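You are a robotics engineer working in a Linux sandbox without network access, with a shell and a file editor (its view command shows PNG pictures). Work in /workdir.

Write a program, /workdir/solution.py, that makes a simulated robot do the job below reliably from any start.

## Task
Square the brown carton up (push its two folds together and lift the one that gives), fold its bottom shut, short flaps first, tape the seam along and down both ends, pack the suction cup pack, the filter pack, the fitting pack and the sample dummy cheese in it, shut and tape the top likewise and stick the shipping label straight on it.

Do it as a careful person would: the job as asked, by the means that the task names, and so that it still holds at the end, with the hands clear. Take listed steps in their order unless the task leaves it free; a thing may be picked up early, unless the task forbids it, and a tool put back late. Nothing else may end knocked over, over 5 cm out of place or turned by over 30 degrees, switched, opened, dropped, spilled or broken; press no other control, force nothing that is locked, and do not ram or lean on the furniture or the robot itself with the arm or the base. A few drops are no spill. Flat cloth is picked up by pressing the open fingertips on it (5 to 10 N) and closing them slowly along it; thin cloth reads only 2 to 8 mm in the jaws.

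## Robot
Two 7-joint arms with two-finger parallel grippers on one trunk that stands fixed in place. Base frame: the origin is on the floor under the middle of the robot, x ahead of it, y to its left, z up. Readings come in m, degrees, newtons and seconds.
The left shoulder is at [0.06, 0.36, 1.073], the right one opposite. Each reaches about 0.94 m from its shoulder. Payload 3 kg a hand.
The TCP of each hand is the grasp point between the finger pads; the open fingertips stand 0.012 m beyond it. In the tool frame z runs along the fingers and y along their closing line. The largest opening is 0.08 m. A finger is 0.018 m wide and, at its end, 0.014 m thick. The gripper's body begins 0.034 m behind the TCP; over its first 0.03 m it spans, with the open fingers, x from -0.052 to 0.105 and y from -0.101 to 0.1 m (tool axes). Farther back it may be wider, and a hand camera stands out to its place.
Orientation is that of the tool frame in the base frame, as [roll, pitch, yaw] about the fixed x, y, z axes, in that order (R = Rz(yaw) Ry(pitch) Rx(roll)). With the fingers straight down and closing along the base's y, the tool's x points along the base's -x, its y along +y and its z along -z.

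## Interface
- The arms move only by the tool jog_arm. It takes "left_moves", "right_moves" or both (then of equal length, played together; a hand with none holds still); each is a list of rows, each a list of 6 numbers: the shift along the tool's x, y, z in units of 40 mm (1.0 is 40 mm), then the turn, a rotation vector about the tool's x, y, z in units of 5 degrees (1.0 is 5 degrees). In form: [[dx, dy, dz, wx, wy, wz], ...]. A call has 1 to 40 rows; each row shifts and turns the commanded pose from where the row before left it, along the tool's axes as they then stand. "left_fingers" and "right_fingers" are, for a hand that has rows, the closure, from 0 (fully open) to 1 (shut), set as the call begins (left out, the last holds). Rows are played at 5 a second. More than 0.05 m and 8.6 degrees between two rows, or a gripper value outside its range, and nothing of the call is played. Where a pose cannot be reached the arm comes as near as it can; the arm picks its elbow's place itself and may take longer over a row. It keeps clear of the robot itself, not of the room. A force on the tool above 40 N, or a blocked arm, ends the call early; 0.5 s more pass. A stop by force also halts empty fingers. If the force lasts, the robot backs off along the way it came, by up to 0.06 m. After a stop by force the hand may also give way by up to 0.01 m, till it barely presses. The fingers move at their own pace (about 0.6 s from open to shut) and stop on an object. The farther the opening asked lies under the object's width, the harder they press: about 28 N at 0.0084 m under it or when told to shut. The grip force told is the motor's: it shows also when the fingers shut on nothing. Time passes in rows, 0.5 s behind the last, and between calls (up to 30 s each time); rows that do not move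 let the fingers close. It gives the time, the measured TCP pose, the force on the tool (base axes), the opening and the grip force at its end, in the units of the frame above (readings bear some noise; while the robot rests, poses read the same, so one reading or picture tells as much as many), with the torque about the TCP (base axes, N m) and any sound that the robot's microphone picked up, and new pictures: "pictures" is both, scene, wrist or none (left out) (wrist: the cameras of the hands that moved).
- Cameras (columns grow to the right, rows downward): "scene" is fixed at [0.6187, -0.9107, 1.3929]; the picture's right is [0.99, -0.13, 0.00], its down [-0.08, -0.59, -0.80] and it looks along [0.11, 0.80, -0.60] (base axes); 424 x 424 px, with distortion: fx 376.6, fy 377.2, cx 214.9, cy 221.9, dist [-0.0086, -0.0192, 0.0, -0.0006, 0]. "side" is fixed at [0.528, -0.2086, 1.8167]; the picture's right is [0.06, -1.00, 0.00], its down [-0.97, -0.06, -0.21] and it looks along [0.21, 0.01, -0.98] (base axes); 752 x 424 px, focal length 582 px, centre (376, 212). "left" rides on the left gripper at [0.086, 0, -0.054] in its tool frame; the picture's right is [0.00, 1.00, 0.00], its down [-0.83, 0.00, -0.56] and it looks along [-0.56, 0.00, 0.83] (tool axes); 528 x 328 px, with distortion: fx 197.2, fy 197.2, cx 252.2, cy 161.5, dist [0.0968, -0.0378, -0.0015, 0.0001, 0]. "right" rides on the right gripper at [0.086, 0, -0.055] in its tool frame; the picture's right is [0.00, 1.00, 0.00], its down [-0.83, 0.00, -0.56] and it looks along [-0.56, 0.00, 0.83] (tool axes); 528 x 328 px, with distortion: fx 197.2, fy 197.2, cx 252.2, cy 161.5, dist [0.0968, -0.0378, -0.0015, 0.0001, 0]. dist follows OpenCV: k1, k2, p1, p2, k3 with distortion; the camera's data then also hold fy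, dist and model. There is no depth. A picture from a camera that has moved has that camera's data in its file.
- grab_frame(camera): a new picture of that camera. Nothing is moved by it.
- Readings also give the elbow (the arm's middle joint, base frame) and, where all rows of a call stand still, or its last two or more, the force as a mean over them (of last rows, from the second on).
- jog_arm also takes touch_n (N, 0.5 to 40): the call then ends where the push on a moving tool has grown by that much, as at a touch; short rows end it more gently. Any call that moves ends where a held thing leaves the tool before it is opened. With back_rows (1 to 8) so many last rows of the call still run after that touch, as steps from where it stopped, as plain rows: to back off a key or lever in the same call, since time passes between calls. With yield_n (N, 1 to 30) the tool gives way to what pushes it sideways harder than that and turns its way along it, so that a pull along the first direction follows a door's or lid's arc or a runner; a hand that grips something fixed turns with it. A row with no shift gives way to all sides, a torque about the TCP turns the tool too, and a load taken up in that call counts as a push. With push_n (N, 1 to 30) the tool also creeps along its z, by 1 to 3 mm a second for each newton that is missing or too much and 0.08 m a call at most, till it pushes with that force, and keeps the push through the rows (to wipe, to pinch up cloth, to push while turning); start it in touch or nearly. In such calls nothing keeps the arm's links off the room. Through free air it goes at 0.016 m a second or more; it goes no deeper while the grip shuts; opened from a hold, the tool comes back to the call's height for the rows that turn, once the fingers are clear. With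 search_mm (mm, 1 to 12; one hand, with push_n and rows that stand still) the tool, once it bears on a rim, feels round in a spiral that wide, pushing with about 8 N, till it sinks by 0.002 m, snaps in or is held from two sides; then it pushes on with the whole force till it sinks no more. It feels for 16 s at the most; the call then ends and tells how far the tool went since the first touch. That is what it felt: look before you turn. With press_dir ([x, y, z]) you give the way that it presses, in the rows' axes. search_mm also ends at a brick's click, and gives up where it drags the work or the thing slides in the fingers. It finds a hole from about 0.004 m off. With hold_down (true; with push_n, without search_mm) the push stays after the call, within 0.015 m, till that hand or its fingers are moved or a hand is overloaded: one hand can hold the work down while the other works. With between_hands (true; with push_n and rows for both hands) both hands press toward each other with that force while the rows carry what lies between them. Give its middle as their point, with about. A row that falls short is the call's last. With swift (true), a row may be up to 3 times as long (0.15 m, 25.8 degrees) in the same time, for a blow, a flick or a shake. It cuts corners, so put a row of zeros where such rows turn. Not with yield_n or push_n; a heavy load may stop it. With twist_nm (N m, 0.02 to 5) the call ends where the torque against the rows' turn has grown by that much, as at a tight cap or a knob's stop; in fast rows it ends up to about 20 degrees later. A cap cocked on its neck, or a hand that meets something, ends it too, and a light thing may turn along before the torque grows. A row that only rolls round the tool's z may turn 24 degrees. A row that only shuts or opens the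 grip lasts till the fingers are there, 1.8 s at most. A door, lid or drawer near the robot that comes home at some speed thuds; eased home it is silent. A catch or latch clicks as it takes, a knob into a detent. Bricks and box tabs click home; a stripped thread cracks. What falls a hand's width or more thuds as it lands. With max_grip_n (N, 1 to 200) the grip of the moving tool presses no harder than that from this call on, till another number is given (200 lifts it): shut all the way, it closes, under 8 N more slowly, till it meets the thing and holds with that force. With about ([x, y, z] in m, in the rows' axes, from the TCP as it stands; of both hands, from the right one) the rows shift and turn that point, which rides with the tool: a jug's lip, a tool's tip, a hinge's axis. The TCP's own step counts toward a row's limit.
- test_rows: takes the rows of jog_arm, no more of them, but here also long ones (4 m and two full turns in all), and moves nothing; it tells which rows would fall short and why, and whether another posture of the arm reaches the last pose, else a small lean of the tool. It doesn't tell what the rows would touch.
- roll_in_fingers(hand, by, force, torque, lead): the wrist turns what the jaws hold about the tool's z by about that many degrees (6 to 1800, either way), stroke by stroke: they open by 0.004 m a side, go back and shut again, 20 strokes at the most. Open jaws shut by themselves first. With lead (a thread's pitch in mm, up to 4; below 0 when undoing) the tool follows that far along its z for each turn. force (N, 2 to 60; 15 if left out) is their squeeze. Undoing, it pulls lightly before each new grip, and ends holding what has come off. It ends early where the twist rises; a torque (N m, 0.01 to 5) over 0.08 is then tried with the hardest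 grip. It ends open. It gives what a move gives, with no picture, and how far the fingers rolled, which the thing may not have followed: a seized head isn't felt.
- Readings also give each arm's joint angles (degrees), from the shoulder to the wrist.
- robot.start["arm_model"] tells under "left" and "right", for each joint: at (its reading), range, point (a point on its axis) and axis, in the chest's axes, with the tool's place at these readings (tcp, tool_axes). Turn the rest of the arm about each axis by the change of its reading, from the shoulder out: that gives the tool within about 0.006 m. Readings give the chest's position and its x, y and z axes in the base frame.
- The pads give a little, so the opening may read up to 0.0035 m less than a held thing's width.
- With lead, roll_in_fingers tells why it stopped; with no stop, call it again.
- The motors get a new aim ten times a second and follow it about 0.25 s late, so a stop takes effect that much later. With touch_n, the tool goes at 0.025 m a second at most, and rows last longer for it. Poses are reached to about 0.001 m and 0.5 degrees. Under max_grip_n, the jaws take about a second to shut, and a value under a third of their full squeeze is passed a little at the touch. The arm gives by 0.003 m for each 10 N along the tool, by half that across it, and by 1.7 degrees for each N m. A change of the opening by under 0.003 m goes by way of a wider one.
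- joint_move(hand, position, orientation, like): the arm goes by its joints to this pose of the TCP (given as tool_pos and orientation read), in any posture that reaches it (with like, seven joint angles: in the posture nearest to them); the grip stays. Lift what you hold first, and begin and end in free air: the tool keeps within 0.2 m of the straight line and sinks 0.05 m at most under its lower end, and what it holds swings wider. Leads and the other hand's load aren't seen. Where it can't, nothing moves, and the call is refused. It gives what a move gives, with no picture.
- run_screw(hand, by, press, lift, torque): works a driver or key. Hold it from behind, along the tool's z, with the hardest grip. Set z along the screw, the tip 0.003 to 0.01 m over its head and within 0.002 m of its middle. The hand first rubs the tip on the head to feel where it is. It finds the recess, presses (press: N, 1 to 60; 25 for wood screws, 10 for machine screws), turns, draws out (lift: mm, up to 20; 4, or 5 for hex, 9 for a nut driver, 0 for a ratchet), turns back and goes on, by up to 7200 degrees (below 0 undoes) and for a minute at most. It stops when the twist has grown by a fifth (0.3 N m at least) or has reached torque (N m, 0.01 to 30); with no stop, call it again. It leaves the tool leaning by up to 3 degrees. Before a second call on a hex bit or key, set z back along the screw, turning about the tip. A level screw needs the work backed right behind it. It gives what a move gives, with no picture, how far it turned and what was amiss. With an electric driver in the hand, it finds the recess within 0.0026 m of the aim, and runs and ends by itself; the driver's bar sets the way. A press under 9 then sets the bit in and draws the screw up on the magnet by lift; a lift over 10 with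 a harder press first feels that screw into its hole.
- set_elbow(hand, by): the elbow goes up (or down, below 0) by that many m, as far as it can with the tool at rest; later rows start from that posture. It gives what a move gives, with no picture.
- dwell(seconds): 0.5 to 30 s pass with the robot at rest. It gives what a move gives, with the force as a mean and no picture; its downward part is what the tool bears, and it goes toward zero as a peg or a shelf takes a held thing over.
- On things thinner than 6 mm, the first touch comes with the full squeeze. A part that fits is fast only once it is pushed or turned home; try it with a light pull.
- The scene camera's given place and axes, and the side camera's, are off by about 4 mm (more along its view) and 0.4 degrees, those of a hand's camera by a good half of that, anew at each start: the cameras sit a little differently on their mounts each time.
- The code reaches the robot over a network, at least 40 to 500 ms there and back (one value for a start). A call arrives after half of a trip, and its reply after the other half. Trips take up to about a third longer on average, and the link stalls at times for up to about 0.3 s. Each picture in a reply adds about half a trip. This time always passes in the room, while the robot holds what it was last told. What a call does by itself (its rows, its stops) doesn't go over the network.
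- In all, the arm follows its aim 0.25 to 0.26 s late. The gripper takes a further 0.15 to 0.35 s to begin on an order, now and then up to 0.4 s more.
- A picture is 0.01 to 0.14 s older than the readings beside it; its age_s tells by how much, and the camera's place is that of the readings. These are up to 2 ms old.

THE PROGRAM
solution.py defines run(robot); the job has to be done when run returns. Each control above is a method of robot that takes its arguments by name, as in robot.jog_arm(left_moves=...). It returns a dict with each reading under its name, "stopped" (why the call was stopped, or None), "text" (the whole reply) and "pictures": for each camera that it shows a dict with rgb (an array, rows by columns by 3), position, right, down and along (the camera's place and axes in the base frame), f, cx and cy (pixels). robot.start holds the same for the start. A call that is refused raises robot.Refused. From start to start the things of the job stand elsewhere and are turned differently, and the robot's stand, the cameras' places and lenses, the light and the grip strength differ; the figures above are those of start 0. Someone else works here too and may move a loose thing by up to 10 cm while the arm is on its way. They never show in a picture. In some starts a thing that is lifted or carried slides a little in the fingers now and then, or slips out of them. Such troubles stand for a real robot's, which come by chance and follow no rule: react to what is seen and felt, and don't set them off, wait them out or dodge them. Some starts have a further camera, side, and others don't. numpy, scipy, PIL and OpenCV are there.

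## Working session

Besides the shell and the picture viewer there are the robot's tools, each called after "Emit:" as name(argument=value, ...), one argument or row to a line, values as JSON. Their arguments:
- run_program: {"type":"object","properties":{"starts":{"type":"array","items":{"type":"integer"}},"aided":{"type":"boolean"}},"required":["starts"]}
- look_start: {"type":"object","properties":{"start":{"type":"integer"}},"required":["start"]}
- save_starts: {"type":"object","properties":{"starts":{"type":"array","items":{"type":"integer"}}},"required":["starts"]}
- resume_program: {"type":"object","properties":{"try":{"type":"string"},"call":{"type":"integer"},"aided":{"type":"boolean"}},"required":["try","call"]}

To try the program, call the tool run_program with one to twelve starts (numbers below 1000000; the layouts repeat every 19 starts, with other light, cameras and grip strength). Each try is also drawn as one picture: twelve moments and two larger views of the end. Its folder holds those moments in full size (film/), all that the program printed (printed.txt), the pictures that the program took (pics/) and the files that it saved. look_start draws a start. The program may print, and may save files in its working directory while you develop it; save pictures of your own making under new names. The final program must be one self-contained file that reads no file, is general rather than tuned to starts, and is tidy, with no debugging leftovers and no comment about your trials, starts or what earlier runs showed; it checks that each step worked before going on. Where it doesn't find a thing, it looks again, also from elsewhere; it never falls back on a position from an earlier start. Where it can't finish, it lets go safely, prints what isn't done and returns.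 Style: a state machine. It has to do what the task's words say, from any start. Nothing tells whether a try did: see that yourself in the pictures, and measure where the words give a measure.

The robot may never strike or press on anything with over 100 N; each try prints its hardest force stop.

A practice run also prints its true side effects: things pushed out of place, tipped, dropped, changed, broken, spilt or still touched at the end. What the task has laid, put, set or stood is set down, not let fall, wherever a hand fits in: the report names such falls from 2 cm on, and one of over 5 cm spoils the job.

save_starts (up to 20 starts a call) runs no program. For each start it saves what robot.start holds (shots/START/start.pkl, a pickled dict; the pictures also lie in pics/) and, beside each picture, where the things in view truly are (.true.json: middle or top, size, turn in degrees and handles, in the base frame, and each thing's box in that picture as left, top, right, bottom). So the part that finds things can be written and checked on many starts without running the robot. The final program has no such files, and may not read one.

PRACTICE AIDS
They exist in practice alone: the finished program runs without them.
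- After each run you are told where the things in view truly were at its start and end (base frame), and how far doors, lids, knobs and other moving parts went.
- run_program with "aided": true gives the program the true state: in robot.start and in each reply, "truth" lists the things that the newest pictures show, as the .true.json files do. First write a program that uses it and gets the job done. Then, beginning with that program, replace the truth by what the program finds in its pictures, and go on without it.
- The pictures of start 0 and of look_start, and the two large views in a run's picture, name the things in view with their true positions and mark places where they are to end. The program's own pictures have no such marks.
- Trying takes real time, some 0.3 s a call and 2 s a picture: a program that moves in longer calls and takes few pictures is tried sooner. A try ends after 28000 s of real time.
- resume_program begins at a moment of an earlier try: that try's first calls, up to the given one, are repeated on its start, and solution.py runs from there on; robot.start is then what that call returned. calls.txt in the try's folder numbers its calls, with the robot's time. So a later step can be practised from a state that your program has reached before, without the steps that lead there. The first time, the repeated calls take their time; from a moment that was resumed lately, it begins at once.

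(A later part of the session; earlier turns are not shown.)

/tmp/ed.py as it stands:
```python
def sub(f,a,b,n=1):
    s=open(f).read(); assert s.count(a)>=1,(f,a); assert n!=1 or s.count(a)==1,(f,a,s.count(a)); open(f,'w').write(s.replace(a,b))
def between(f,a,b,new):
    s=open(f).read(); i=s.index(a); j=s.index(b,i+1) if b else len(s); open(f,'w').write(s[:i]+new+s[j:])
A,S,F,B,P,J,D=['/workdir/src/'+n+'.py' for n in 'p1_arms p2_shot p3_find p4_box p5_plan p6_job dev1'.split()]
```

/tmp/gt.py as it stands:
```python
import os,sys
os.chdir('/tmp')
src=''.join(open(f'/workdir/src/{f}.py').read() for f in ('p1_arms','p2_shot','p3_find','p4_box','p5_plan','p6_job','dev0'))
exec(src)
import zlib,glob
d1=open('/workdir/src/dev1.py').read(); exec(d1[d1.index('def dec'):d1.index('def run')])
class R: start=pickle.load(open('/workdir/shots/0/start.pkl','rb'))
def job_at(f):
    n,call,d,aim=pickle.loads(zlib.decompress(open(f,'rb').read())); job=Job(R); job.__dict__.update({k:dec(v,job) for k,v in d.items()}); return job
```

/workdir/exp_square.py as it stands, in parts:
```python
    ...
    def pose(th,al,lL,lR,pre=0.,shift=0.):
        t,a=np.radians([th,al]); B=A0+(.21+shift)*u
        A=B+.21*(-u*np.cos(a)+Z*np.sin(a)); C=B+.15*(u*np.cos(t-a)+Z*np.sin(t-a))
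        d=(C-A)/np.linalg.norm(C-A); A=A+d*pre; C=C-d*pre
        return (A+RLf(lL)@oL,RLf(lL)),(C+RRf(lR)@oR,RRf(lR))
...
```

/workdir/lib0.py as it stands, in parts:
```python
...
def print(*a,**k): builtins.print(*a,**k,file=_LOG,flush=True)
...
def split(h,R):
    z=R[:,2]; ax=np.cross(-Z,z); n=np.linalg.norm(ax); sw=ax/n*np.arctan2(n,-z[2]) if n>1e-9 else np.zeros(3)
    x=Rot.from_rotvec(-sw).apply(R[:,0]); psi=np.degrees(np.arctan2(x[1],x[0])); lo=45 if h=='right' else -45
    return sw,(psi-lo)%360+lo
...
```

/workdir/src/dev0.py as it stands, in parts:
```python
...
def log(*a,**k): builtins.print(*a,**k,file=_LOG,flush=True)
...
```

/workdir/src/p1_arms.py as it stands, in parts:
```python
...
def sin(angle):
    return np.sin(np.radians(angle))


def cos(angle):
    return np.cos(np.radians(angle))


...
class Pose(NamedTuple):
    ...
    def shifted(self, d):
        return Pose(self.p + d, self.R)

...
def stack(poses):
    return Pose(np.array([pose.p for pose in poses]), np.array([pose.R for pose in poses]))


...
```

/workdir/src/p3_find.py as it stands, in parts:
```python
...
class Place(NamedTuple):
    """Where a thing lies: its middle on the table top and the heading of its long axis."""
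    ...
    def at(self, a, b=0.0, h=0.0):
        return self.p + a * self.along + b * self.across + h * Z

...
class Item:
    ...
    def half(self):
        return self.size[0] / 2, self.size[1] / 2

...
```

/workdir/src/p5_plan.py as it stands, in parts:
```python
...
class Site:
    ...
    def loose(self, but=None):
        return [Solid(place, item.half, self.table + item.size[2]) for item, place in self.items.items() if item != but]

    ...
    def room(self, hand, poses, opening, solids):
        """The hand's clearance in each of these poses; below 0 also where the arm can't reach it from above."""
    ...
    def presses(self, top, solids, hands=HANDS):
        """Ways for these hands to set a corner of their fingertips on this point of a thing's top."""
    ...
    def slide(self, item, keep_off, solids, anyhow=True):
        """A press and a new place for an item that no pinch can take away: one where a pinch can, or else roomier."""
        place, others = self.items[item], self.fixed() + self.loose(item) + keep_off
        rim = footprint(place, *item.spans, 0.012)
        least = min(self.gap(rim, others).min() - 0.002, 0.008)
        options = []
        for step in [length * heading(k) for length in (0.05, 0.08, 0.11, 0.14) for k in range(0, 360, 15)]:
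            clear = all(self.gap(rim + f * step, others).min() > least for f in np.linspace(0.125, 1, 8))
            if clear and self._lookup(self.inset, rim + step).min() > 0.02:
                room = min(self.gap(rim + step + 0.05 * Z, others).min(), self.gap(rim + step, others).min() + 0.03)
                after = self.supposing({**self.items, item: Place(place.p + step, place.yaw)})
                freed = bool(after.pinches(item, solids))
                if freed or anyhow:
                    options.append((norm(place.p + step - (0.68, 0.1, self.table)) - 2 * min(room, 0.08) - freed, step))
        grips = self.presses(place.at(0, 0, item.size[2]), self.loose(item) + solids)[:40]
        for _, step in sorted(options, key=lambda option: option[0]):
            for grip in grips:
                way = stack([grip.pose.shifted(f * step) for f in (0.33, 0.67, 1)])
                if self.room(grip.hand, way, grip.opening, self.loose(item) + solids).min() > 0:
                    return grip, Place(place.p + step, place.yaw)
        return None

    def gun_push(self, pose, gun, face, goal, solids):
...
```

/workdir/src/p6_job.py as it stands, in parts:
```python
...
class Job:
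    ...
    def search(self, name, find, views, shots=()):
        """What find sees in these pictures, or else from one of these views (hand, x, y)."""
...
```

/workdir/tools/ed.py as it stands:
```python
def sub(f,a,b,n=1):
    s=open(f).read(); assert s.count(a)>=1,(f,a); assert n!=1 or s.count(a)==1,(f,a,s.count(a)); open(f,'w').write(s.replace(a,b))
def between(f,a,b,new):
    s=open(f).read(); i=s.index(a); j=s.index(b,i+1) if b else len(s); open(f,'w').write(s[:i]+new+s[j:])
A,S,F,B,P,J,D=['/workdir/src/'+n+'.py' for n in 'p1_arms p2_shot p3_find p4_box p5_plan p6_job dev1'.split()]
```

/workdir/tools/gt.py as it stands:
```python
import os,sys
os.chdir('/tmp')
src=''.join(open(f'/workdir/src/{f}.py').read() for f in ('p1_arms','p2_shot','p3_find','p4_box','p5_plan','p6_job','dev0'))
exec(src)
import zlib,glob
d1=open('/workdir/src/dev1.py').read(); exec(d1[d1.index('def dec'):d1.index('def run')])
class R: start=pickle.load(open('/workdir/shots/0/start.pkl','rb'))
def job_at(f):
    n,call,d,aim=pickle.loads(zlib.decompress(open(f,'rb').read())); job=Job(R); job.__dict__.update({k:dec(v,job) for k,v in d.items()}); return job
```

```bash
cd /workdir && sleep 20; cat /tmp/mc0.txt /tmp/mc1.txt | grep -c " OK "; cat /tmp/mc0.txt /tmp/mc1.txt | grep BAD | awk '{print $2}' | tr '\n' ','; cat > /tmp/e3.py <<'EOF'
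exec(open('/tmp/ed.py').read())
sub(P,'''        grips = self.presses(place.at(0, 0, item.size[2]), self.loose(item) + solids)[:40]
        for _, step in sorted(options, key=lambda option: option[0]):
            for grip in grips:
                way = stack([grip.pose.shifted(f * step) for f in (0.33, 0.67, 1)])
                if self.room(grip.hand, way, grip.opening, self.loose(item) + solids).min() > 0:
                    return grip, Place(place.p + step, place.yaw)
        return None
''','''        steps, solids = [step for _, step in sorted(options, key=lambda option: option[0])], self.loose(item) + solids
        outer = [(0.65 * item.half[0] * cos(k), 0.55 * item.half[1] * sin(k)) for k in (0, 180, 90, 270)]
        for a, b in [(0, 0), *outer] if steps else []:
            for step, grip in product(steps, self.presses(place.at(a, b, item.size[2]), solids)[:40]):
                way = stack([grip.pose.shifted(f * step) for f in (0.33, 0.67, 1)])
                if self.room(grip.hand, way, grip.opening, solids).min() > 0:
                    return grip, Place(place.p + step, place.yaw)
        return None
''')
EOF
python3 - < /tmp/e3.py
export OMP_NUM_THREADS=1 OPENBLAS_NUM_THREADS=1
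(PART=0 N=30 python3 - < tools/mc.py > /tmp/mc0.txt 2>&1 &) ; PART=1 N=30 python3 - < tools/mc.py > /tmp/mc1.txt 2>&1 ; sleep 30; echo; cat /tmp/mc0.txt /tmp/mc1.txt | grep -c " OK "; cat /tmp/mc0.txt /tmp/mc1.txt | grep "BAD\|Error" | cut -c1-200
```

```text
157
2:3,10:1,10:3,10:4,12:8,3:1,5:3,7:1,13:1,13:3,13:9,
518
   BAD 2:19 pack sample dummy cheese [0.777 0.02 ] -> [ 0.785 -0.063] 0 ('no hand for sample dummy cheese[ 0.785 -0.063  0.74 ]', []) 3s
   BAD 4:14 pack sample dummy cheese [0.737 0.011] -> [ 0.772 -0.063] 0 ('no hand for sample dummy cheese[ 0.772 -0.063  0.74 ]', []) 2s
   BAD 10:1 pack sample dummy cheese [ 0.707 -0.002] -> [ 0.739 -0.062] 0 ('no hand for sample dummy cheese[ 0.739 -0.062  0.74 ]', []) 3s
   BAD 10:3 pack sample dummy cheese [ 0.707 -0.002] -> [ 0.749 -0.082] 0 ('no hand for sample dummy cheese[ 0.749 -0.082  0.74 ]', []) 3s
   BAD 10:25 pack sample dummy cheese [ 0.707 -0.002] -> [ 0.743 -0.062] 0 ('no hand for sample dummy cheese[ 0.743 -0.062  0.74 ]', []) 3s
   BAD 12:27 pack filter pack [0.624 0.   ] -> [ 0.642 -0.086] 120 ('no hand for filter pack[ 0.642 -0.086  0.74 ]', []) 2s
   BAD 3:1 pack fitting pack [0.612 0.012] -> [ 0.634 -0.054] -57 ('no hand for fitting pack[ 0.634 -0.054  0.74 ]', []) 2s
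   BAD 3:12 pack fitting pack [0.612 0.012] -> [ 0.613 -0.078] -57 ('no hand for fitting pack[ 0.613 -0.078  0.74 ]', []) 1s
   BAD 5:3 clear filter pack [ 0.835 -0.097] -> [ 0.89  -0.139] -47 ('loop', ['S1', 'C1', 'S2', 'P', 'S1', 'S1', 'S1', 'S1', 'S1', 'S1', 'S1', 'S1', 'S1', 'S1', 'S1', 'S1', 'S1', 'S1', 'S1', 'S1', 'S1
   BAD 5:17 clear filter pack [ 0.835 -0.097] -> [ 0.903 -0.063] -47 ('loop', ['S1', 'C1', 'S2', 'P', 'S1', 'S1', 'S1', 'S1', 'S1', 'S1', 'S1', 'S1', 'S1', 'S1', 'S1', 'S1', 'S1', 'S1', 'S1', 'S1', 'S
   BAD 5:25 pack sample dummy cheese [0.657 0.008] -> [ 0.69  -0.058] 0 ('no hand for sample dummy cheese[ 0.69  -0.058  0.74 ]', []) 3s
   BAD 7:1 pack sample dummy cheese [0.732 0.036] -> [ 0.747 -0.059] -7 ('no hand for sample dummy cheese[ 0.747 -0.059  0.74 ]', []) 4s
```

```bash
cd /workdir && cat > /tmp/lf.py <<'EOF'
import glob,re
for f in sorted(glob.glob('/workdir/runs/06[35]_start*/log.txt')+glob.glob('/workdir/runs/058_start*/log.txt')):
    L=open(f).read().split('\n'); out=[]
    for i,l in enumerate(L):
        if ' take_label:' in l and re.search(r'w0.00[89]|w0.010',L[i-1]) and re.search(r'w0.00[0-3]',l):
            fl=[x for x in L[i-7:i] if 'find shipping' in x]
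            g=lambda x:re.search(r'[LR]\[.*g\d+',x)[0]
            print(f.split('/')[3],fl[-1][27:48] if fl else '',g(L[i-3])[:44],'|',g(l),'STOP' if 'STOP' in l else '')
EOF
python3 - < /tmp/lf.py
```

```text
063_start115 0.901 0.049 yaw 32 sc L[0.855 0.024 0.823] F[0.3 -0.3 0.4] w0.0396 | L[0.857 0.023 0.838] F[3.4 -0.5 0.1] w0.0002 g40 
063_start116 0.870 0.115 yaw 0 sco L[0.818 0.118 0.824] F[0.7 0.9 -0.1] w0.0396 | L[0.820 0.116 0.841] F[2.1 1.5 2.9] w0.0004 g24 
063_start117 0.867 0.069 yaw 0 sco L[0.812 0.070 0.822] F[-0.1 -0.1 0.1] w0.040 | L[0.817 0.068 0.839] F[0.6 0.3 2.5] w0.0003 g31 
063_start118 0.921 0.114 yaw 0 sco L[0.865 0.115 0.822] F[0.0 0.5 -0.2] w0.0395 | L[0.871 0.114 0.839] F[3.3 -0.4 2.1] w0.0001 g28 
063_start120 0.824 -0.053 yaw -4 s L[0.769 -0.049 0.826] F[0.3 0.4 0.7] w0.0400 | L[0.773 -0.050 0.840] F[3.3 -1.2 2.1] w0.0004 g23 
063_start121 0.894 0.158 yaw -25 s L[0.845 0.182 0.823] F[-0.8 -0.1 0.4] w0.039 | L[0.849 0.180 0.840] F[0.9 -0.8 2.8] w0.0002 g45 
063_start122 0.853 0.050 yaw -8 sc L[0.800 0.057 0.825] F[0.4 -0.1 -0.1] w0.039 | L[0.803 0.057 0.839] F[2.4 0.0 1.7] w0.0000 g37 
063_start123 0.907 0.152 yaw -24 s L[0.856 0.174 0.823] F[0.7 0.0 0.3] w0.0399  | L[0.861 0.173 0.839] F[-0.5 -0.4 2.9] w0.0006 g28 
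063_start124 0.921 -0.097 yaw 39 s R[0.881 -0.132 0.825] F[0.4 0.2 -0.7] w0.040 | R[0.881 -0.129 0.840] F[1.0 1.2 2.6] w0.0004 g44 
063_start125 0.890 0.093 yaw -3 sc L[0.836 0.094 0.825] F[-0.5 0.4 -0.1] w0.039 | L[0.841 0.095 0.840] F[0.5 1.4 3.9] w0.0002 g35 
063_start126 0.869 -0.026 yaw -5 s L[0.814 -0.021 0.822] F[-0.6 -0.4 -0.5] w0.0 | L[0.819 -0.022 0.838] F[2.4 0.6 2.2] w0.0005 g28 
065_start127 0.897 0.204 yaw 16 sc L[0.844 0.192 0.821] F[0.0 0.2 -0.2] w0.0401 | L[0.849 0.191 0.839] F[2.9 0.9 2.2] w0.0005 g26 
065_start129 0.901 0.055 yaw -16 s L[0.848 0.071 0.824] F[-1.0 0.4 0.6] w0.0399 | L[0.853 0.069 0.840] F[3.2 -0.8 3.4] w0.0002 g37 
065_start130 0.870 0.128 yaw -11 s L[0.817 0.134 0.819] F[1.4 -1.1 -0.5] w0.040 | L[0.820 0.137 0.840] F[0.0 0.1 -0.4] w0.0001 g44 
065_start131 0.922 0.100 yaw 8 sco L[0.869 0.093 0.822] F[0.0 0.2 0.1] w0.0400  | L[0.874 0.093 0.839] F[-1.2 0.8 1.0] w0.0004 g40 STOP
065_start131 0.925 0.101 yaw 8 sco L[0.873 0.094 0.824] F[0.2 1.1 -0.1] w0.0401 | L[0.875 0.095 0.839] F[8.1 -1.0 -0.5] w0.0002 g40 
065_start132 0.870 0.065 yaw 0 sco L[0.816 0.065 0.824] F[0.3 0.4 -0.9] w0.0402 | L[0.821 0.065 0.840] F[2.8 1.4 2.2] w0.0004 g21 
065_start133 0.874 0.017 yaw 3 sco L[0.821 0.016 0.825] F[-0.5 0.1 0.6] w0.0401 | L[0.823 0.014 0.838] F[2.1 -2.0 2.0] w0.0003 g41 
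065_start134 0.899 0.049 yaw 31 sc L[0.853 0.021 0.822] F[0.1 0.4 -1.4] w0.0398 | L[0.856 0.024 0.838] F[0.0 -0.3 -0.4] w0.0002 g31 
065_start135 0.872 0.115 yaw 0 sco L[0.819 0.116 0.824] F[0.1 -1.2 -0.8] w0.039 | L[0.823 0.115 0.840] F[2.2 -0.4 2.7] w0.0004 g28 
065_start136 0.868 0.068 yaw 0 sco L[0.814 0.069 0.825] F[0.4 -0.2 1.7] w0.0398 | L[0.818 0.068 0.839] F[1.7 0.5 4.0] w0.0000 g36 
065_start137 0.922 0.115 yaw 0 sco L[0.869 0.115 0.826] F[-0.2 0.6 -0.8] w0.040 | L[0.872 0.115 0.841] F[1.0 1.2 3.1] w0.0001 g35 
065_start138 0.826 0.051 yaw 25 sc L[0.780 0.024 0.820] F[0.0 -0.2 0.6] w0.0399 | L[0.782 0.029 0.838] F[-0.7 0.4 0.7] w0.0005 g32 
```

```bash
cd /workdir && grep -h "fold_down" runs/065_start*/log.txt | awk '{print $3,$5,$6,$7,$8,$9,$10}' | awk 'NR%4==1 || NR%4==3' | sed 's/fold_down:[0-9]* //' | paste - - - - | head -12; grep -A3 "STATE see_seam" runs/065_start*/log.txt | grep "box " | sed 's/runs.065_start//; s/.log.txt-//' | cut -c1-70 | paste - - 
```

```text
L[0.713 -0.137 0.967] F[1.3 1.3 2.8]	R[0.734 -0.280 0.966] F[0.5 -2.7 -0.6]	L[0.715 -0.137 0.894] F[0.2 1.7 2.3]	R[0.737 -0.285 0.897] F[0.4 -1.8 -0.7]
L[0.713 -0.138 0.967] F[0.8 1.9 2.1]	R[0.732 -0.284 0.969] F[-1.3 -1.5 1.3]	L[0.712 -0.139 0.895] F[0.4 0.7 2.5]	R[0.734 -0.284 0.895] F[0.1 -2.2 -0.2]
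R[0.716 -0.284 0.893] F[-1.3 -1.1 1.1]	L[0.715 -0.140 0.967] F[0.3 2.7 -0.1]	R[0.731 -0.282 0.968] F[0.3 -1.6 2.6]	L[0.714 -0.143 0.895] F[0.7 1.5 1.9]
R[0.731 -0.287 0.895] F[0.8 -1.5 1.5]	L[0.712 -0.135 0.969] F[1.1 1.4 1.5]	R[0.731 -0.283 0.970] F[-0.1 -1.8 1.6]	L[0.713 -0.136 0.895] F[-0.5 1.4 1.9]
R[0.734 -0.282 0.896] F[-1.4 -0.4 1.0]	L[0.715 -0.140 0.970] F[0.1 0.7 1.5]	R[0.733 -0.286 0.971] F[-0.6 -1.4 2.5]	L[0.713 -0.137 0.897] F[1.0 0.8 2.1]
R[0.737 -0.282 0.896] F[0.0 -0.5 1.7]	L[0.717 -0.136 0.969] F[1.4 1.3 2.8]	R[0.734 -0.282 0.969] F[0.8 -1.8 1.9]	L[0.715 -0.136 0.894] F[1.4 1.5 1.5]
R[0.737 -0.279 0.895] F[-1.1 -1.1 0.4]	L[0.714 -0.139 0.971] F[1.3 -0.1 1.7]	R[0.734 -0.284 0.969] F[-0.4 -1.0 1.4]	L[0.711 -0.135 0.896] F[1.8 1.1 2.8]
R[0.739 -0.280 0.896] F[1.2 -0.2 2.0]	L[0.712 -0.133 0.968] F[1.3 1.2 2.1]	R[0.736 -0.281 0.970] F[-1.8 -1.6 2.4]	L[0.717 -0.136 0.897] F[0.1 0.8 1.8]
R[0.737 -0.282 0.897] F[1.4 -0.5 1.4]	L[0.712 -0.138 0.970] F[0.0 1.6 2.7]	R[0.734 -0.283 0.970] F[0.2 -0.3 1.7]	L[0.712 -0.140 0.894] F[0.3 1.5 2.8]
R[0.736 -0.286 0.895] F[-0.9 -1.3 1.9]	L[0.713 -0.141 0.969] F[0.9 1.4 1.6]	R[0.729 -0.287 0.969] F[1.2 -1.5 1.7]	L[0.720 -0.137 0.896] F[0.8 1.5 2.3]
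R[0.737 -0.285 0.896] F[0.9 -0.4 1.0]	L[0.711 -0.138 0.970] F[1.3 2.4 1.4]	R[0.733 -0.282 0.970] F[-1.0 -0.9 2.0]	L[0.712 -0.134 0.896] F[1.3 1.6 1.5]
R[0.732 -0.280 0.895] F[1.2 -1.2 1.0]			
127    box [ 0.6926 -0.214   0.912 ] yaw 1.7 skew 0.5 score 0.58 shut 	127    box [ 0.6958 -0.2142  0.838 ] yaw -1.5 skew 3.0 score 0.59 shut
129    box [ 0.6928 -0.2162  0.9118] yaw -0.1 skew -0.4 score 0.53 shu	129    box [ 0.6912 -0.212   0.8378] yaw -0.8 skew 1.8 score 0.53 shut
129    box [ 0.6826 -0.2084  0.8378] yaw -0.6 skew 1.8 score 0.53 shut	130    box [ 0.6882 -0.2088  0.9118] yaw -0.8 skew 0.6 score 0.57 shut
130    box [ 0.69   -0.2156  0.8378] yaw -2.4 skew 3.1 score 0.59 shut	131    box [ 0.6932 -0.2124  0.9117] yaw 0.8 skew -0.9 score 0.61 shut
131    box [ 0.693  -0.2094  0.8377] yaw -1.4 skew 1.8 score 0.61 shut	132    box [ 0.693  -0.213   0.9119] yaw 0.2 skew -0.4 score 0.56 shut
132    box [ 0.692  -0.2114  0.8379] yaw -0.1 skew 2.3 score 0.57 shut	133    box [ 0.694  -0.2124  0.9117] yaw -0.5 skew -1.3 score 0.55 shu
133    box [ 0.692  -0.2106  0.8377] yaw -0.6 skew 3.5 score 0.56 shut	134    box [ 0.693  -0.2126  0.9119] yaw 0.8 skew 0.9 score 0.56 shut 
134    box [ 0.6928 -0.209   0.8379] yaw 1.7 skew 1.3 score 0.58 shut 	135    box [ 0.6954 -0.209   0.912 ] yaw 1.1 skew 0.9 score 0.52 shut 
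135    box [ 0.6952 -0.2122  0.838 ] yaw -0.5 skew 2.6 score 0.52 shut	136    box [ 0.6856 -0.208   0.9118] yaw 0.1 skew 0.4 score 0.55 shut 
136    box [ 0.6942 -0.2156  0.8378] yaw -0.1 skew 2.3 score 0.58 shut	137    box [ 0.69   -0.2126  0.912 ] yaw -1.8 skew 1.4 score 0.51 shut
137    box [ 0.696  -0.2108  0.838 ] yaw -2.0 skew 3.2 score 0.54 shut	138    box [ 0.6942 -0.2112  0.9121] yaw 1.6 skew 1.7 score 0.56 shut 
138    box [ 0.6912 -0.2122  0.8381] yaw -1.6 skew 1.7 score 0.57 shut	
```

```bash
cd /workdir && sed -n '20,28p' runs/065_start128/calls.txt | cut -c1-260; python3 - < /tmp/lint.py | cut -c1-160; cat src/p2_shot.py; sed -n 1,43p src/p3_find.py; sed -n 200,240p src/p3_find.py
```

```text
20 53.5 s jog_arm
21 55.4 s jog_arm
22 57.5 s jog_arm
23 57.8 s grab_frame
24 65.2 s jog_arm
25 65.5 s grab_frame
26 68.0 s jog_arm
27 70.1 s jog_arm
28 72.8 s jog_arm
noattr Item find_tumbled
unused glimpsed shot
unused glimpsed points
noattr Cheese upright
noattr Cheese pattern
noattr Pack upright
noattr Pack upright
never used __getattr__

# ---------------------------------------------------------------- pictures

def level_grid(centre, half, pitch):
    """Points of a level grid, x growing along its rows and y along its columns."""
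    xs, ys = (pitch * np.arange(-round(h / pitch), round(h / pitch) + 1) for h in half)
    return np.asarray(centre, float) + xs[None, :, None] * X + ys[:, None, None] * Y


class Shot:
    """A picture from a hand's camera, white-balanced on the wooden table top."""

    WOOD = np.array([200.0, 152.0, 95.0])
    # log(red / green), log(blue / green) and how far they may stray
    TINTS = {"wood": (0.27, -0.45, 0.17), "plain": (0.0, -0.06, 0.25), "green": (-0.55, -0.4, 0.42),
             "blue": (-0.42, 0.42, 0.42), "orange": (0.56, -1.1, 0.42)}

    # The camera's drawn place and axes in the tool frame, and the outline (right, down; mm) that it would see
    # of an open finger's black pad at PAD_DEPTH.
    PLACE, AXES = np.array([0.0857, 0.0, -0.0546]), np.array([[0, 1, 0], [-0.827, 0, -0.562], [-0.562, 0, 0.827]])
    PAD = np.array([(48.3, 26.9), (37.9, 27.1), (37.4, 29.0), (37.9, 30.9), (36.3, 31.5), (35.8, 34.6), (36.4, 40.2),
                    (39.2, 42.6), (38.4, 44.7), (40.5, 51.0), (49.1, 51.3), (54.8, 40.9), (56.0, 40.7)])
    PAD_DEPTH = 0.095

    def __init__(self, picture, tool, mount=(0.0, 0.0, 0.0)):
        """mount: how far the camera sits from its drawn place, along its own axes."""
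        self.mount = np.asarray(mount, float)
        self.eye = tool.p + tool.R @ (self.PLACE + self.mount @ self.AXES)
        self.axes = np.array([picture[k] for k in ("right", "down", "along")], float)
        self.focal = np.array([picture["f"], picture.get("fy", picture["f"])], float)
        self.centre = np.array([picture["cx"], picture["cy"]], float) - 0.5
        self.distortion = list(picture.get("dist", [0.0] * 5))
        self.rgb = np.asarray(picture["rgb"], np.float32)
        self.seen = self._beside_fingers()
        self.colour = self.rgb
        self._maps = {}

    def _lens(self, local):
        depth = np.maximum(local[..., 2], 1e-3)
        x, y = local[..., 0] / depth, local[..., 1] / depth
        k1, k2, p1, p2, k3 = self.distortion
        r = np.minimum(x * x + y * y, 2.6)
        radial = 1 + k1 * r + k2 * r * r + k3 * r ** 3
        bent = [x * radial + 2 * p1 * x * y + p2 * (r + 2 * x * x), y * radial + p1 * (r + 2 * y * y) + 2 * p2 * x * y]
        return np.stack(bent, -1) * self.focal + self.centre

    def pixels(self, points):
        return self._lens((np.asarray(points, float) - self.eye) @ self.axes.T)

    def _beside_fingers(self):
        """1 where the picture is not hidden by the hand's own open fingers."""
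        seen = np.ones(self.rgb.shape[:2], np.float32)
        outlines = [[(0.036, 0.015), (0.058, 0.015), (0.036, -0.012), (0.062, -0.012)],
                    [(0.04, -0.005), (0.06, -0.005), (0.05, -0.05), (0.1, -0.05)]]
        for side in (1, -1):
            for outline in outlines:
                corners = np.array([(x, side * y, z) for x in (-0.012, 0.012) for y, z in outline])
                pixels = self._lens((corners - self.PLACE) @ self.AXES.T - self.mount)
                cv2.fillConvexPoly(seen, cv2.convexHull(np.round(pixels).astype(np.int32)), 0)
        return seen

    def hide(self, corners):
        """Blanks out the convex thing that has these corners."""
        cv2.fillConvexPoly(self.seen, cv2.convexHull(np.round(self.pixels(corners)).astype(np.int32)), 0)
        self._maps = {}

    def _pad(self, side, mount):
        return self._lens(np.column_stack([self.PAD * (side, 1) / 1000, [self.PAD_DEPTH] * len(self.PAD)]) - mount)

    def find_mount(self, other):
        """Where the camera really sits, from where the open fingers' pads show in this picture and another."""
        def slopes(image):
            image = cv2.GaussianBlur(image.astype(np.float32), (0, 0), 1.0)
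            return np.dstack([cv2.Sobel(image, cv2.CV_32F, 1, 0), cv2.Sobel(image, cv2.CV_32F, 0, 1)])

        picture = slopes(np.sqrt(np.maximum(self.rgb, other.rgb).mean(axis=2)))
        mount = np.zeros(3)
        for reach in (24, 5):
            middles = []
            for side in (1, -1):
                outline = self._pad(side, mount)
                corner = np.floor(outline.min(axis=0)).astype(int) - 5
                width, height = np.ceil(outline.max(axis=0)).astype(int) + 6 - corner
                drawn = np.ones((8 * height, 8 * width), np.float32)
                cv2.fillPoly(drawn, [np.round(8 * (outline - corner) + 3.5).astype(np.int32)], 0)
                window = picture[corner[1] - reach:, corner[0] - reach:][:height + 2 * reach, :width + 2 * reach]
                match = cv2.matchTemplate(window, slopes(cv2.resize(drawn, (width, height), interpolation=cv2.INTER_AREA)),
                                          cv2.TM_CCORR)
                peak = cv2.minMaxLoc(cv2.resize(match, None, fx=8, fy=8, interpolation=cv2.INTER_CUBIC))[3]
                middles.append(outline.mean(axis=0) + (np.array(peak) - 3.5) / 8 - reach)
            mount = least_squares(lambda m: np.ravel([self._pad(side, m).mean(axis=0) - middle for side, middle
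                                                      in zip((1, -1), middles)]), mount, x_scale=0.001).x
        return mount

    def sample(self, image, points):
        """The image's values at these points in space (an array of rows by columns by 3); 0 outside."""
        uv = np.clip(self.pixels(points), -9, 9999).astype(np.float32)
        return cv2.remap(image, uv[..., 0], uv[..., 1], cv2.INTER_LINEAR, borderValue=0)

    def wood(self, table):
        """The colour that this picture gives the table top."""
        points = level_grid((0.74, -0.23, table), (0.16, 0.47), 0.005)
        rgb = self.sample(self.rgb, points)[self.sample(self.seen, points) > 0.99]
        warm = (rgb[:, 0] > 1.05 * rgb[:, 1]) & (rgb[:, 1] > 1.15 * rgb[:, 2]) & (rgb[:, 1] > 50)
        return np.median(rgb[warm], axis=0) if warm.sum() > 200 else self.WOOD

    def balance(self, wood):
        self.colour = self.rgb * (self.WOOD / wood).astype(np.float32)
        return self

    def map(self, name):
        """How much, from 0 to 1, each pixel is of this kind."""
        if name not in self._maps:
            logs = np.log(cv2.GaussianBlur(self.colour, (0, 0), 0.5) + 4)
            grey = logs.mean(axis=2)
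            if name in self.TINTS:
                red, blue, spread = self.TINTS[name]
                stray = np.hypot(logs[..., 0] - logs[..., 1] - red, logs[..., 2] - logs[..., 1] - blue)
                kind = np.exp(-(stray / spread) ** 4) * np.clip((grey - np.log(22)) / 0.5, 0, 1)
            elif name == "white":
                kind = self.map("plain") * np.clip((np.exp(grey) - 70) / 90, 0, 1)
            elif name == "black":
                kind = np.clip((110 - np.exp(logs[..., 0])) / 40, 0, 1) * (1 - self.map("wood"))
            else:
                around = cv2.morphologyEx(grey, cv2.MORPH_CLOSE, np.ones((9, 9), np.uint8))
                on_card = np.clip(3 * cv2.blur(self.map("wood"), (17, 17)) - 1.2, 0, 1)
                kind = np.clip((around - grey - 0.06) / 0.4, 0, 1) * on_card
            self._maps[name] = (kind * self.seen).astype(np.float32)
        return self._maps[name]


# ---------------------------------------------------------------- finding things that lie on the table

class Place(NamedTuple):
    """Where a thing lies: its middle on the table top and the heading of its long axis."""
    p: np.ndarray
    yaw: float
    score: float = 0.0

    @property
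    def along(self):
        return heading(self.yaw)

    @property
    def across(self):
        return heading(self.yaw + 90)

    def at(self, a, b=0.0, h=0.0):
        return self.p + a * self.along + b * self.across + h * Z

    def outside(self, points, half):
        """How far these points are outside a rectangle with these half sides round the thing."""
        d = np.asarray(points)[..., :2] - self.p[:2]
        a, b = np.abs(d @ self.along[:2]) - half[0], np.abs(d @ self.across[:2]) - half[1]
        return np.hypot(np.maximum(a, 0), np.maximum(b, 0)) + np.minimum(np.maximum(a, b), 0)


class Stencil:
    """Draws soft-edged shapes, in a thing's own axes, on a level grid."""

    def __init__(self, reach, pitch, yaw):
        grid = level_grid((0, 0, 0), (reach, reach), pitch)
        self.a, self.b, self.pitch = grid @ heading(yaw), grid @ heading(yaw + 90), pitch

    def box(self, half_a, half_b, a=0.0, b=0.0):
        inside = [np.clip(0.5 + (half - np.abs(d)) / self.pitch, 0, 1) for half, d in
                  ((half_a, self.a - a), (half_b, self.b - b))]
        return inside[0] * inside[1]

    def disc(self, radius):
        return np.clip(0.5 + (radius - np.hypot(self.a, self.b)) / self.pitch, 0, 1)


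    return draw_label(s) + [("black", 0.3, s.box(0.047, 0.052, 0.02) - s.box(0.047, 0.04, 0.02))]


def draw_label_end(s):
    paper = s.box(0.028, 0.038)
    margin, around = paper - s.box(0.028, 0.031, -0.007), s.box(0.032, 0.046, 0.004) - paper
    return [("white", 0.2, paper), ("white", 0.5, margin), ("white", -0.6, around)]


def draw_hub(s):
    hub, roll = s.disc(0.037), s.disc(0.053) - s.disc(0.039)
    return [("blue", 0.55, hub), ("blue", -0.5, roll), ("orange", 0.45, roll)]


def draw_handle(s):
    handle = s.box(0.058, 0.012)
    return [("blue", 1.0, handle), ("blue", -0.8, s.box(0.07, 0.03, -0.012) - s.box(0.06, 0.012, -0.002))]


ITEMS = (Pack("suction cup pack", (0.075, 0.046, 0.036), "green", 0.01),
         Pack("filter pack", (0.062, 0.042, 0.040), "blue", 0.011),
         Pack("fitting pack", (0.070, 0.044, 0.028), "orange", 0.015),
         Cheese("sample dummy cheese"))
FLAT_CARTON = Pattern(0.011, 0.21, (-170, -10, 4), 0.98, draw_flat_carton)
LABEL = Pattern(0.075, 0.09, (-80, 80, 8), 0.5, draw_label_on_feeder)
LABEL_END = Pattern(0.008, 0.065, (-32, 32, 4), 0.33, draw_label_end)
STUCK_LABEL = Pattern(0.003, 0.085, (-90, 84, 6), 0.35, draw_label)
HUB = Pattern(0.056, 0.055, (0, 0, 1), 0.45, draw_hub)
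HANDLE = Pattern(0.04, 0.09, (-60, 60, 6), 0.4, draw_handle)


def find_gun(shots, centre, half):
    """The tape gun: the middle of its handle and the heading from there to its head."""
    hub = HUB.find(shots, centre, half)
    handle = hub and HANDLE.find(shots, hub.p - 0.11 * X, (0.06, 0.11))
    if not handle or abs(norm(hub.p - handle.p) - 0.13) > 0.025:
        return None
    gun = Place(hub.p, azimuth(hub.p - handle.p) - 12)
    return Place(gun.at(-0.128, -0.027), gun.yaw, hub.score)
```

```bash
cd /workdir && ls && ls src && awk 'length>120 {print FILENAME": "FNR": "length}' src/p*.py && wc -l src/p*.py && ls /tmp/*.py | head -50; ls tools
```

```text
__pycache__
build.py
camu.py
e0.py
e1.py
exp_square.py
k1.py
kin.py
l.sh
layouts.py
lg.sh
lib0.py
mont.py
pics
runs
shots
solution.py
src
src_bak_0200
src_bak_0300
src_bak_0330
src_bak_0410
src_bak_0510
src_bak_0610
src_bak_0750
src_bak_2330
start0
tools
v
vt.py
dev0.py
dev1.py
p1_arms.py
p2_shot.py
p3_find.py
p4_box.py
p5_plan.py
p6_job.py
t1.py
src/p2_shot.py: 87: 123
src/p3_find.py: 176: 130
src/p4_box.py: 48: 122
src/p5_plan.py: 93: 122
src/p5_plan.py: 349: 124
src/p6_job.py: 417: 121
src/p6_job.py: 459: 125
src/p6_job.py: 549: 121
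src/p6_job.py: 684: 122
src/p6_job.py: 1012: 121
   272 src/p1_arms.py
   130 src/p2_shot.py
   311 src/p3_find.py
    62 src/p4_box.py
   370 src/p5_plan.py
  1115 src/p6_job.py
  2260 total
/tmp/a.py
/tmp/aj.py
/tmp/b.py
/tmp/c.py
/tmp/c1.py
/tmp/cl.py
/tmp/e.py
/tmp/e1.py
/tmp/e2.py
/tmp/e3.py
/tmp/ed.py
/tmp/ex.py
/tmp/fg.py
/tmp/fin.py
/tmp/g2.py
/tmp/g3.py
/tmp/gd.py
/tmp/gm.py
/tmp/gplan.py
/tmp/gt.py
/tmp/gtest.py
/tmp/inj.py
/tmp/jumps.py
/tmp/lb.py
/tmp/lf.py
/tmp/lint.py
/tmp/mv.py
/tmp/r.py
/tmp/snd.py
/tmp/solution_dev.py
/tmp/t.py
/tmp/tr.py
/tmp/w.py
/tmp/x.py
/tmp/x1.py
/tmp/x2.py
/tmp/x3.py
ed.py
fin.py
fres.pkl
g3.py
gd.py
gplan.py
gt.py
inj.py
lint.py
mc.py
```

```bash
cd /workdir && cat build.py && cat /tmp/ed.py 2>/dev/null; cat tools/fin.py
```

```text
import sys,re,base64,glob,argparse
ap=argparse.ArgumentParser(); ap.add_argument('--stop',default=''); ap.add_argument('--resume'); ap.add_argument('--first',default=''); ap.add_argument('--truthbox',action='store_true'); ap.add_argument('--final',action='store_true'); ap.add_argument('--extra')
a=ap.parse_args()
s=''.join(open(f).read() for f in sorted(glob.glob('/workdir/src/p[0-9]_*.py')))
if not a.final:
    job=open('/workdir/src/p6_job.py').read()
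    states=sorted(set(re.findall(r'(?:return|else|=) self\.(\w+)(?= if|\n)',job))&set(re.findall(r'def (\w+)\(self\):',job))|{'survey'})
    res=base64.b64encode(open(glob.glob(a.resume)[0],'rb').read()).decode() if a.resume else None
    s+=open('/workdir/src/dev0.py').read()+f"STATES={states!r}\nSTOP={a.stop.split(',')!r}\nFIRST={a.first!r}\nAIDED_BOX={a.truthbox}\nRESUME={res!r}\n"+open('/workdir/src/dev1.py').read()
    if a.extra: s+=open(a.extra).read()
    if a.resume: print('resume',glob.glob(a.resume)[0])
open('/workdir/solution.py','w').write(s); compile(s,'solution.py','exec'); print(len(s.splitlines()),'lines')
def sub(f,a,b,n=1):
    s=open(f).read(); assert s.count(a)>=1,(f,a); assert n!=1 or s.count(a)==1,(f,a,s.count(a)); open(f,'w').write(s.replace(a,b))
def between(f,a,b,new):
    s=open(f).read(); i=s.index(a); j=s.index(b,i+1) if b else len(s); open(f,'w').write(s[:i]+new+s[j:])
A,S,F,B,P,J,D=['/workdir/src/'+n+'.py' for n in 'p1_arms p2_shot p3_find p4_box p5_plan p6_job dev1'.split()]
exec(open('/workdir/vt.py').read())
R=os.environ['R']; ims=[]
for d in sorted(glob.glob(f'/workdir/runs/{R}_start*'),key=lambda s:int(s.split('start')[1])):
    fs=sorted(glob.glob(d+'/shot_*.pkl')); meta=[(f,pickle.load(open(f,'rb'))) for f in fs]
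    row=[]
    for st in ('check_tape','check_tape_top'):
        sh=[f for f,p in meta if p.get('extra',{}).get('state')==st][-3:]
        if len(sh)<3: row+= [np.zeros((100,300,3))]; continue
        part=[]
        S=load(sh[1]); box=Place(*S.extra['box'])
        S0=load(sh[0]); top=S0.sample(S0.colour,np.array([[box.at(a,b,.002) for a in np.arange(-.11,.11,.0015)] for b in np.arange(.075,-.075,-.0015)]))
        ends=[]
        for f,end in zip(sh[1:],(-1,1)):
            S=load(f); ends.append(S.sample(S.colour,np.array([[box.at(end*.108,b,-h) for h in np.arange(0,.1,.0015)[::end]] for b in np.arange(.075,-.075,-.0015)])))
        row.append(np.hstack([ends[0],top,ends[1],np.zeros((len(top),6,3))]))
    sh=[f for f,p in meta if p.get('extra',{}).get('state')=='check_label_top']
    if sh:
        S=load(sh[-1]); box=Place(*S.extra['box']); row.append(S.sample(S.colour,np.array([[box.at(a,b,.002) for a in np.arange(-.12,.12,.0015)] for b in np.arange(.075,-.075,-.0015)])))
    h=max(r.shape[0] for r in row); im=np.ascontiguousarray(np.hstack([np.pad(r,((0,h-r.shape[0]),(0,0),(0,0))) for r in row]).clip(0,255).astype(np.uint8))
    cv2.putText(im,d.split('start')[1],(2,14),0,.5,(255,255,255),1); ims.append(np.pad(im,((0,4),(0,10),(0,0))))
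save(ims,2)
```

```bash
cd /workdir && for p in p2_shot:87 p3_find:176 p4_box:48 p5_plan:93 p5_plan:349 p6_job:417 p6_job:459 p6_job:549 p6_job:684 p6_job:1012; do f=${p%:*}; n=${p#*:}; echo "--- $f $n"; sed -n "$((n-1)),$((n+1))p" src/$f.py; done; grep -n -A14 '^RETRIES\|^    RETRIES' src/p6_job.py; grep -n -A14 '^OUTLINES' src/p*.py
```

```text
--- p2_shot 87
                window = picture[corner[1] - reach:, corner[0] - reach:][:height + 2 * reach, :width + 2 * reach]
                match = cv2.matchTemplate(window, slopes(cv2.resize(drawn, (width, height), interpolation=cv2.INTER_AREA)),
                                          cv2.TM_CCORR)
--- p3_find 176
    rind, around = s.disc(0.02), s.disc(0.042) - s.disc(0.032)
    return [("plain", 1.0, rind), ("plain", -0.8, around), *((tint, -1.0, s.disc(0.025)) for tint in ("green", "blue", "orange"))]

--- p4_box 48
            for shear in best[3] + 1.6 * steps if flaps == "up" else [skew]:
                cells = [(1000 * (shifts[:, None] + edge.points(yaw, shear) + half)).astype(np.float32) for edge in edges]
                score = np.mean([cv2.remap(image, cell, None, cv2.INTER_LINEAR).mean(axis=1)
--- p5_plan 93
        """The label feeder and, unless it has fallen somewhere, the tape gun."""
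        parts = [(self.label, (-0.036, 0.088), (-0.062, 0.062), 0.077), (self.label, (-0.058, 0), (-0.039, 0.039), 0.077),
                 (self.gun, (-0.062, 0.08), (-0.013, 0.013), 0.045), (self.gun, (0.078, 0.178), (-0.028, 0.082), 0.06),
--- p5_plan 349
            start, end = pinch(gun, tilt, camera), pinch(place, 15, camera * face)
            room = self.room("right", stack([start]), 0.05, solids + [head]), self.room("right", stack([end]), 0.05, solids)
            if np.min(room) > spare and self.arms.slack("right", start) > spare:
--- p6_job 417
        sheet = site.carton = self.see_sheet([self.look_from("right", *site.carton.p[:2], self.table + 0.23)])
        if norm(sheet.p - goal.p) < 0.014 and abs(sheet.yaw - goal.yaw) < min(2.5 + 0.5 * self.tries["lay_straight"], 6):
            return self.square_up
--- p6_job 459
            low = fold + (0.21 + shift) * u
            ends = low + 0.21 * (Z * sin(lift) - u * cos(lift)), low + 0.15 * (u * cos(shear - lift) + Z * sin(shear - lift))
            squeeze = 0.0015 * unit(ends[1] - ends[0])
--- p6_job 549
        stages = ((20, 60), (-10, 62), (-40, 66), (-65, 72), (-90, 80), (-112, 85))
        left, right = ([on_long_flap(box, hand, -0.015, fold, 0.058, dip, -1) for fold, dip in stages] for hand in HANDS)
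        self.travel(left=arms.within_reach("left", left[0].up(0.035)), right=right[0].up(0.035), lf=0.4, rf=0.4)
--- p6_job 684
        """Two poses of the upright gun to the right of the carton: just above the table and just above the rim."""
        return [self.roller(a, h, 12).shifted(-0.15 * self.box.across) for h in (self.table + 0.06 - self.box.p[2], 0.04)]

--- p6_job 1012
        floor = at_height(self.box.p, self.table + self.FLOOR)
        place = item.find([shot], at_height(floor, berth.p[2]), (0.085, 0.06)) or item.find([shot], floor, (0.085, 0.06))
        if place or item.glimpsed(shot, level_grid(floor + 0.04 * Z, (0.095, 0.065), 0.003)):
83:    RETRIES = {"survey": ("survey", 1, HANDS), "clear_room": ("clear_room", 6, HANDS),
84-               "lay_straight": ("lay_straight", 3, HANDS), "square_up": ("lay_straight", 3, HANDS),
85-               "true_up": ("true_up", 3, HANDS), "spread_flaps": ("see_again", 3, HANDS),
86-               "fold_short_flaps": ("see_again", 3, HANDS), "fold_left_flap": ("see_again", 3, HANDS[::-1]),
87-               "fold_right_flap": ("fold_right_flap", 3, ["right"]), "hold_flaps": ("see_again", 3, HANDS),
88-               "see_seam": ("see_again", 3, HANDS),
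89-               "take_gun": ("take_gun", 5, ["right"]), "aim_gun": ("return_gun", 3, []),
90-               "tape_far_half": ("shift_hold", 2, []), "shift_hold": ("tape_near_half", 2, []),
91-               "tape_near_half": ("cut_tape", 2, []), "cut_tape": ("cut_tape", 4, []),
92-               "return_gun": ("return_gun", 4, []), "check_tape": ("see_again", 2, HANDS),
93-               "turn_over": ("see_again", 2, HANDS), "pack": ("check_packed", 8, HANDS),
94-               "check_packed": ("check_packed", 2, HANDS), "take_label": ("take_label", 3, HANDS),
95-               "lay_label": ("take_label", 2, HANDS), "pin_label": ("press_label", 1, HANDS),
96-               "press_label": ("press_label", 1, HANDS), "taping": ("return_gun", 3, ["left"]),
97-               "fetch_gun": ("fetch_gun", 3, HANDS)}
src/p4_box.py:28:OUTLINES = {"up": (Edge(True, 0.0765, 0.076), Edge(False, 0.1065, 0.072)),
src/p4_box.py-29-            "spread": (Edge(True, 0.075, 0.0), Edge(False, 0.1065, 0.072)),
src/p4_box.py-30-            "folding": RIM_EDGES, "half shut": RIM_EDGES, "ajar": (*RIM_EDGES, Edge(True, 0.0235, 0.0545)),
src/p4_box.py-31-            "shut": (*RIM_EDGES, Edge(True, 0.0, 0.002)), "taped": RIM_EDGES}
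src/p4_box.py-32-
src/p4_box.py-33-
src/p4_box.py-34-def find_box(shot, box, skew, flaps, reach):
src/p4_box.py-35-    """The carton within reach of where it was, and by how much it is out of square; the place holds the score."""
src/p4_box.py-36-    edges, half = OUTLINES[flaps], round(0.17 + reach, 3)
src/p4_box.py-37-    grid = level_grid(box.p, (half, half), 0.001)
src/p4_box.py-38-    maps = [edge.contrast(shot, grid, box.yaw, skew) for edge in edges]
src/p4_box.py-39-    best = 0.0, np.zeros(2), box.yaw, skew
src/p4_box.py-40-    for span, step, turns, turn, blur in ((reach, 0.004, 3 + int(40 * reach), 2.5, 3.0), (0.005, 0.001, 3, 0.8, 1.8),
src/p4_box.py-41-                                          (0.0012, 0.0004, 3, 0.25, 1.5)):
src/p4_box.py-42-        blurred = [cv2.GaussianBlur(image, (0, 0), blur) for image in maps]
```

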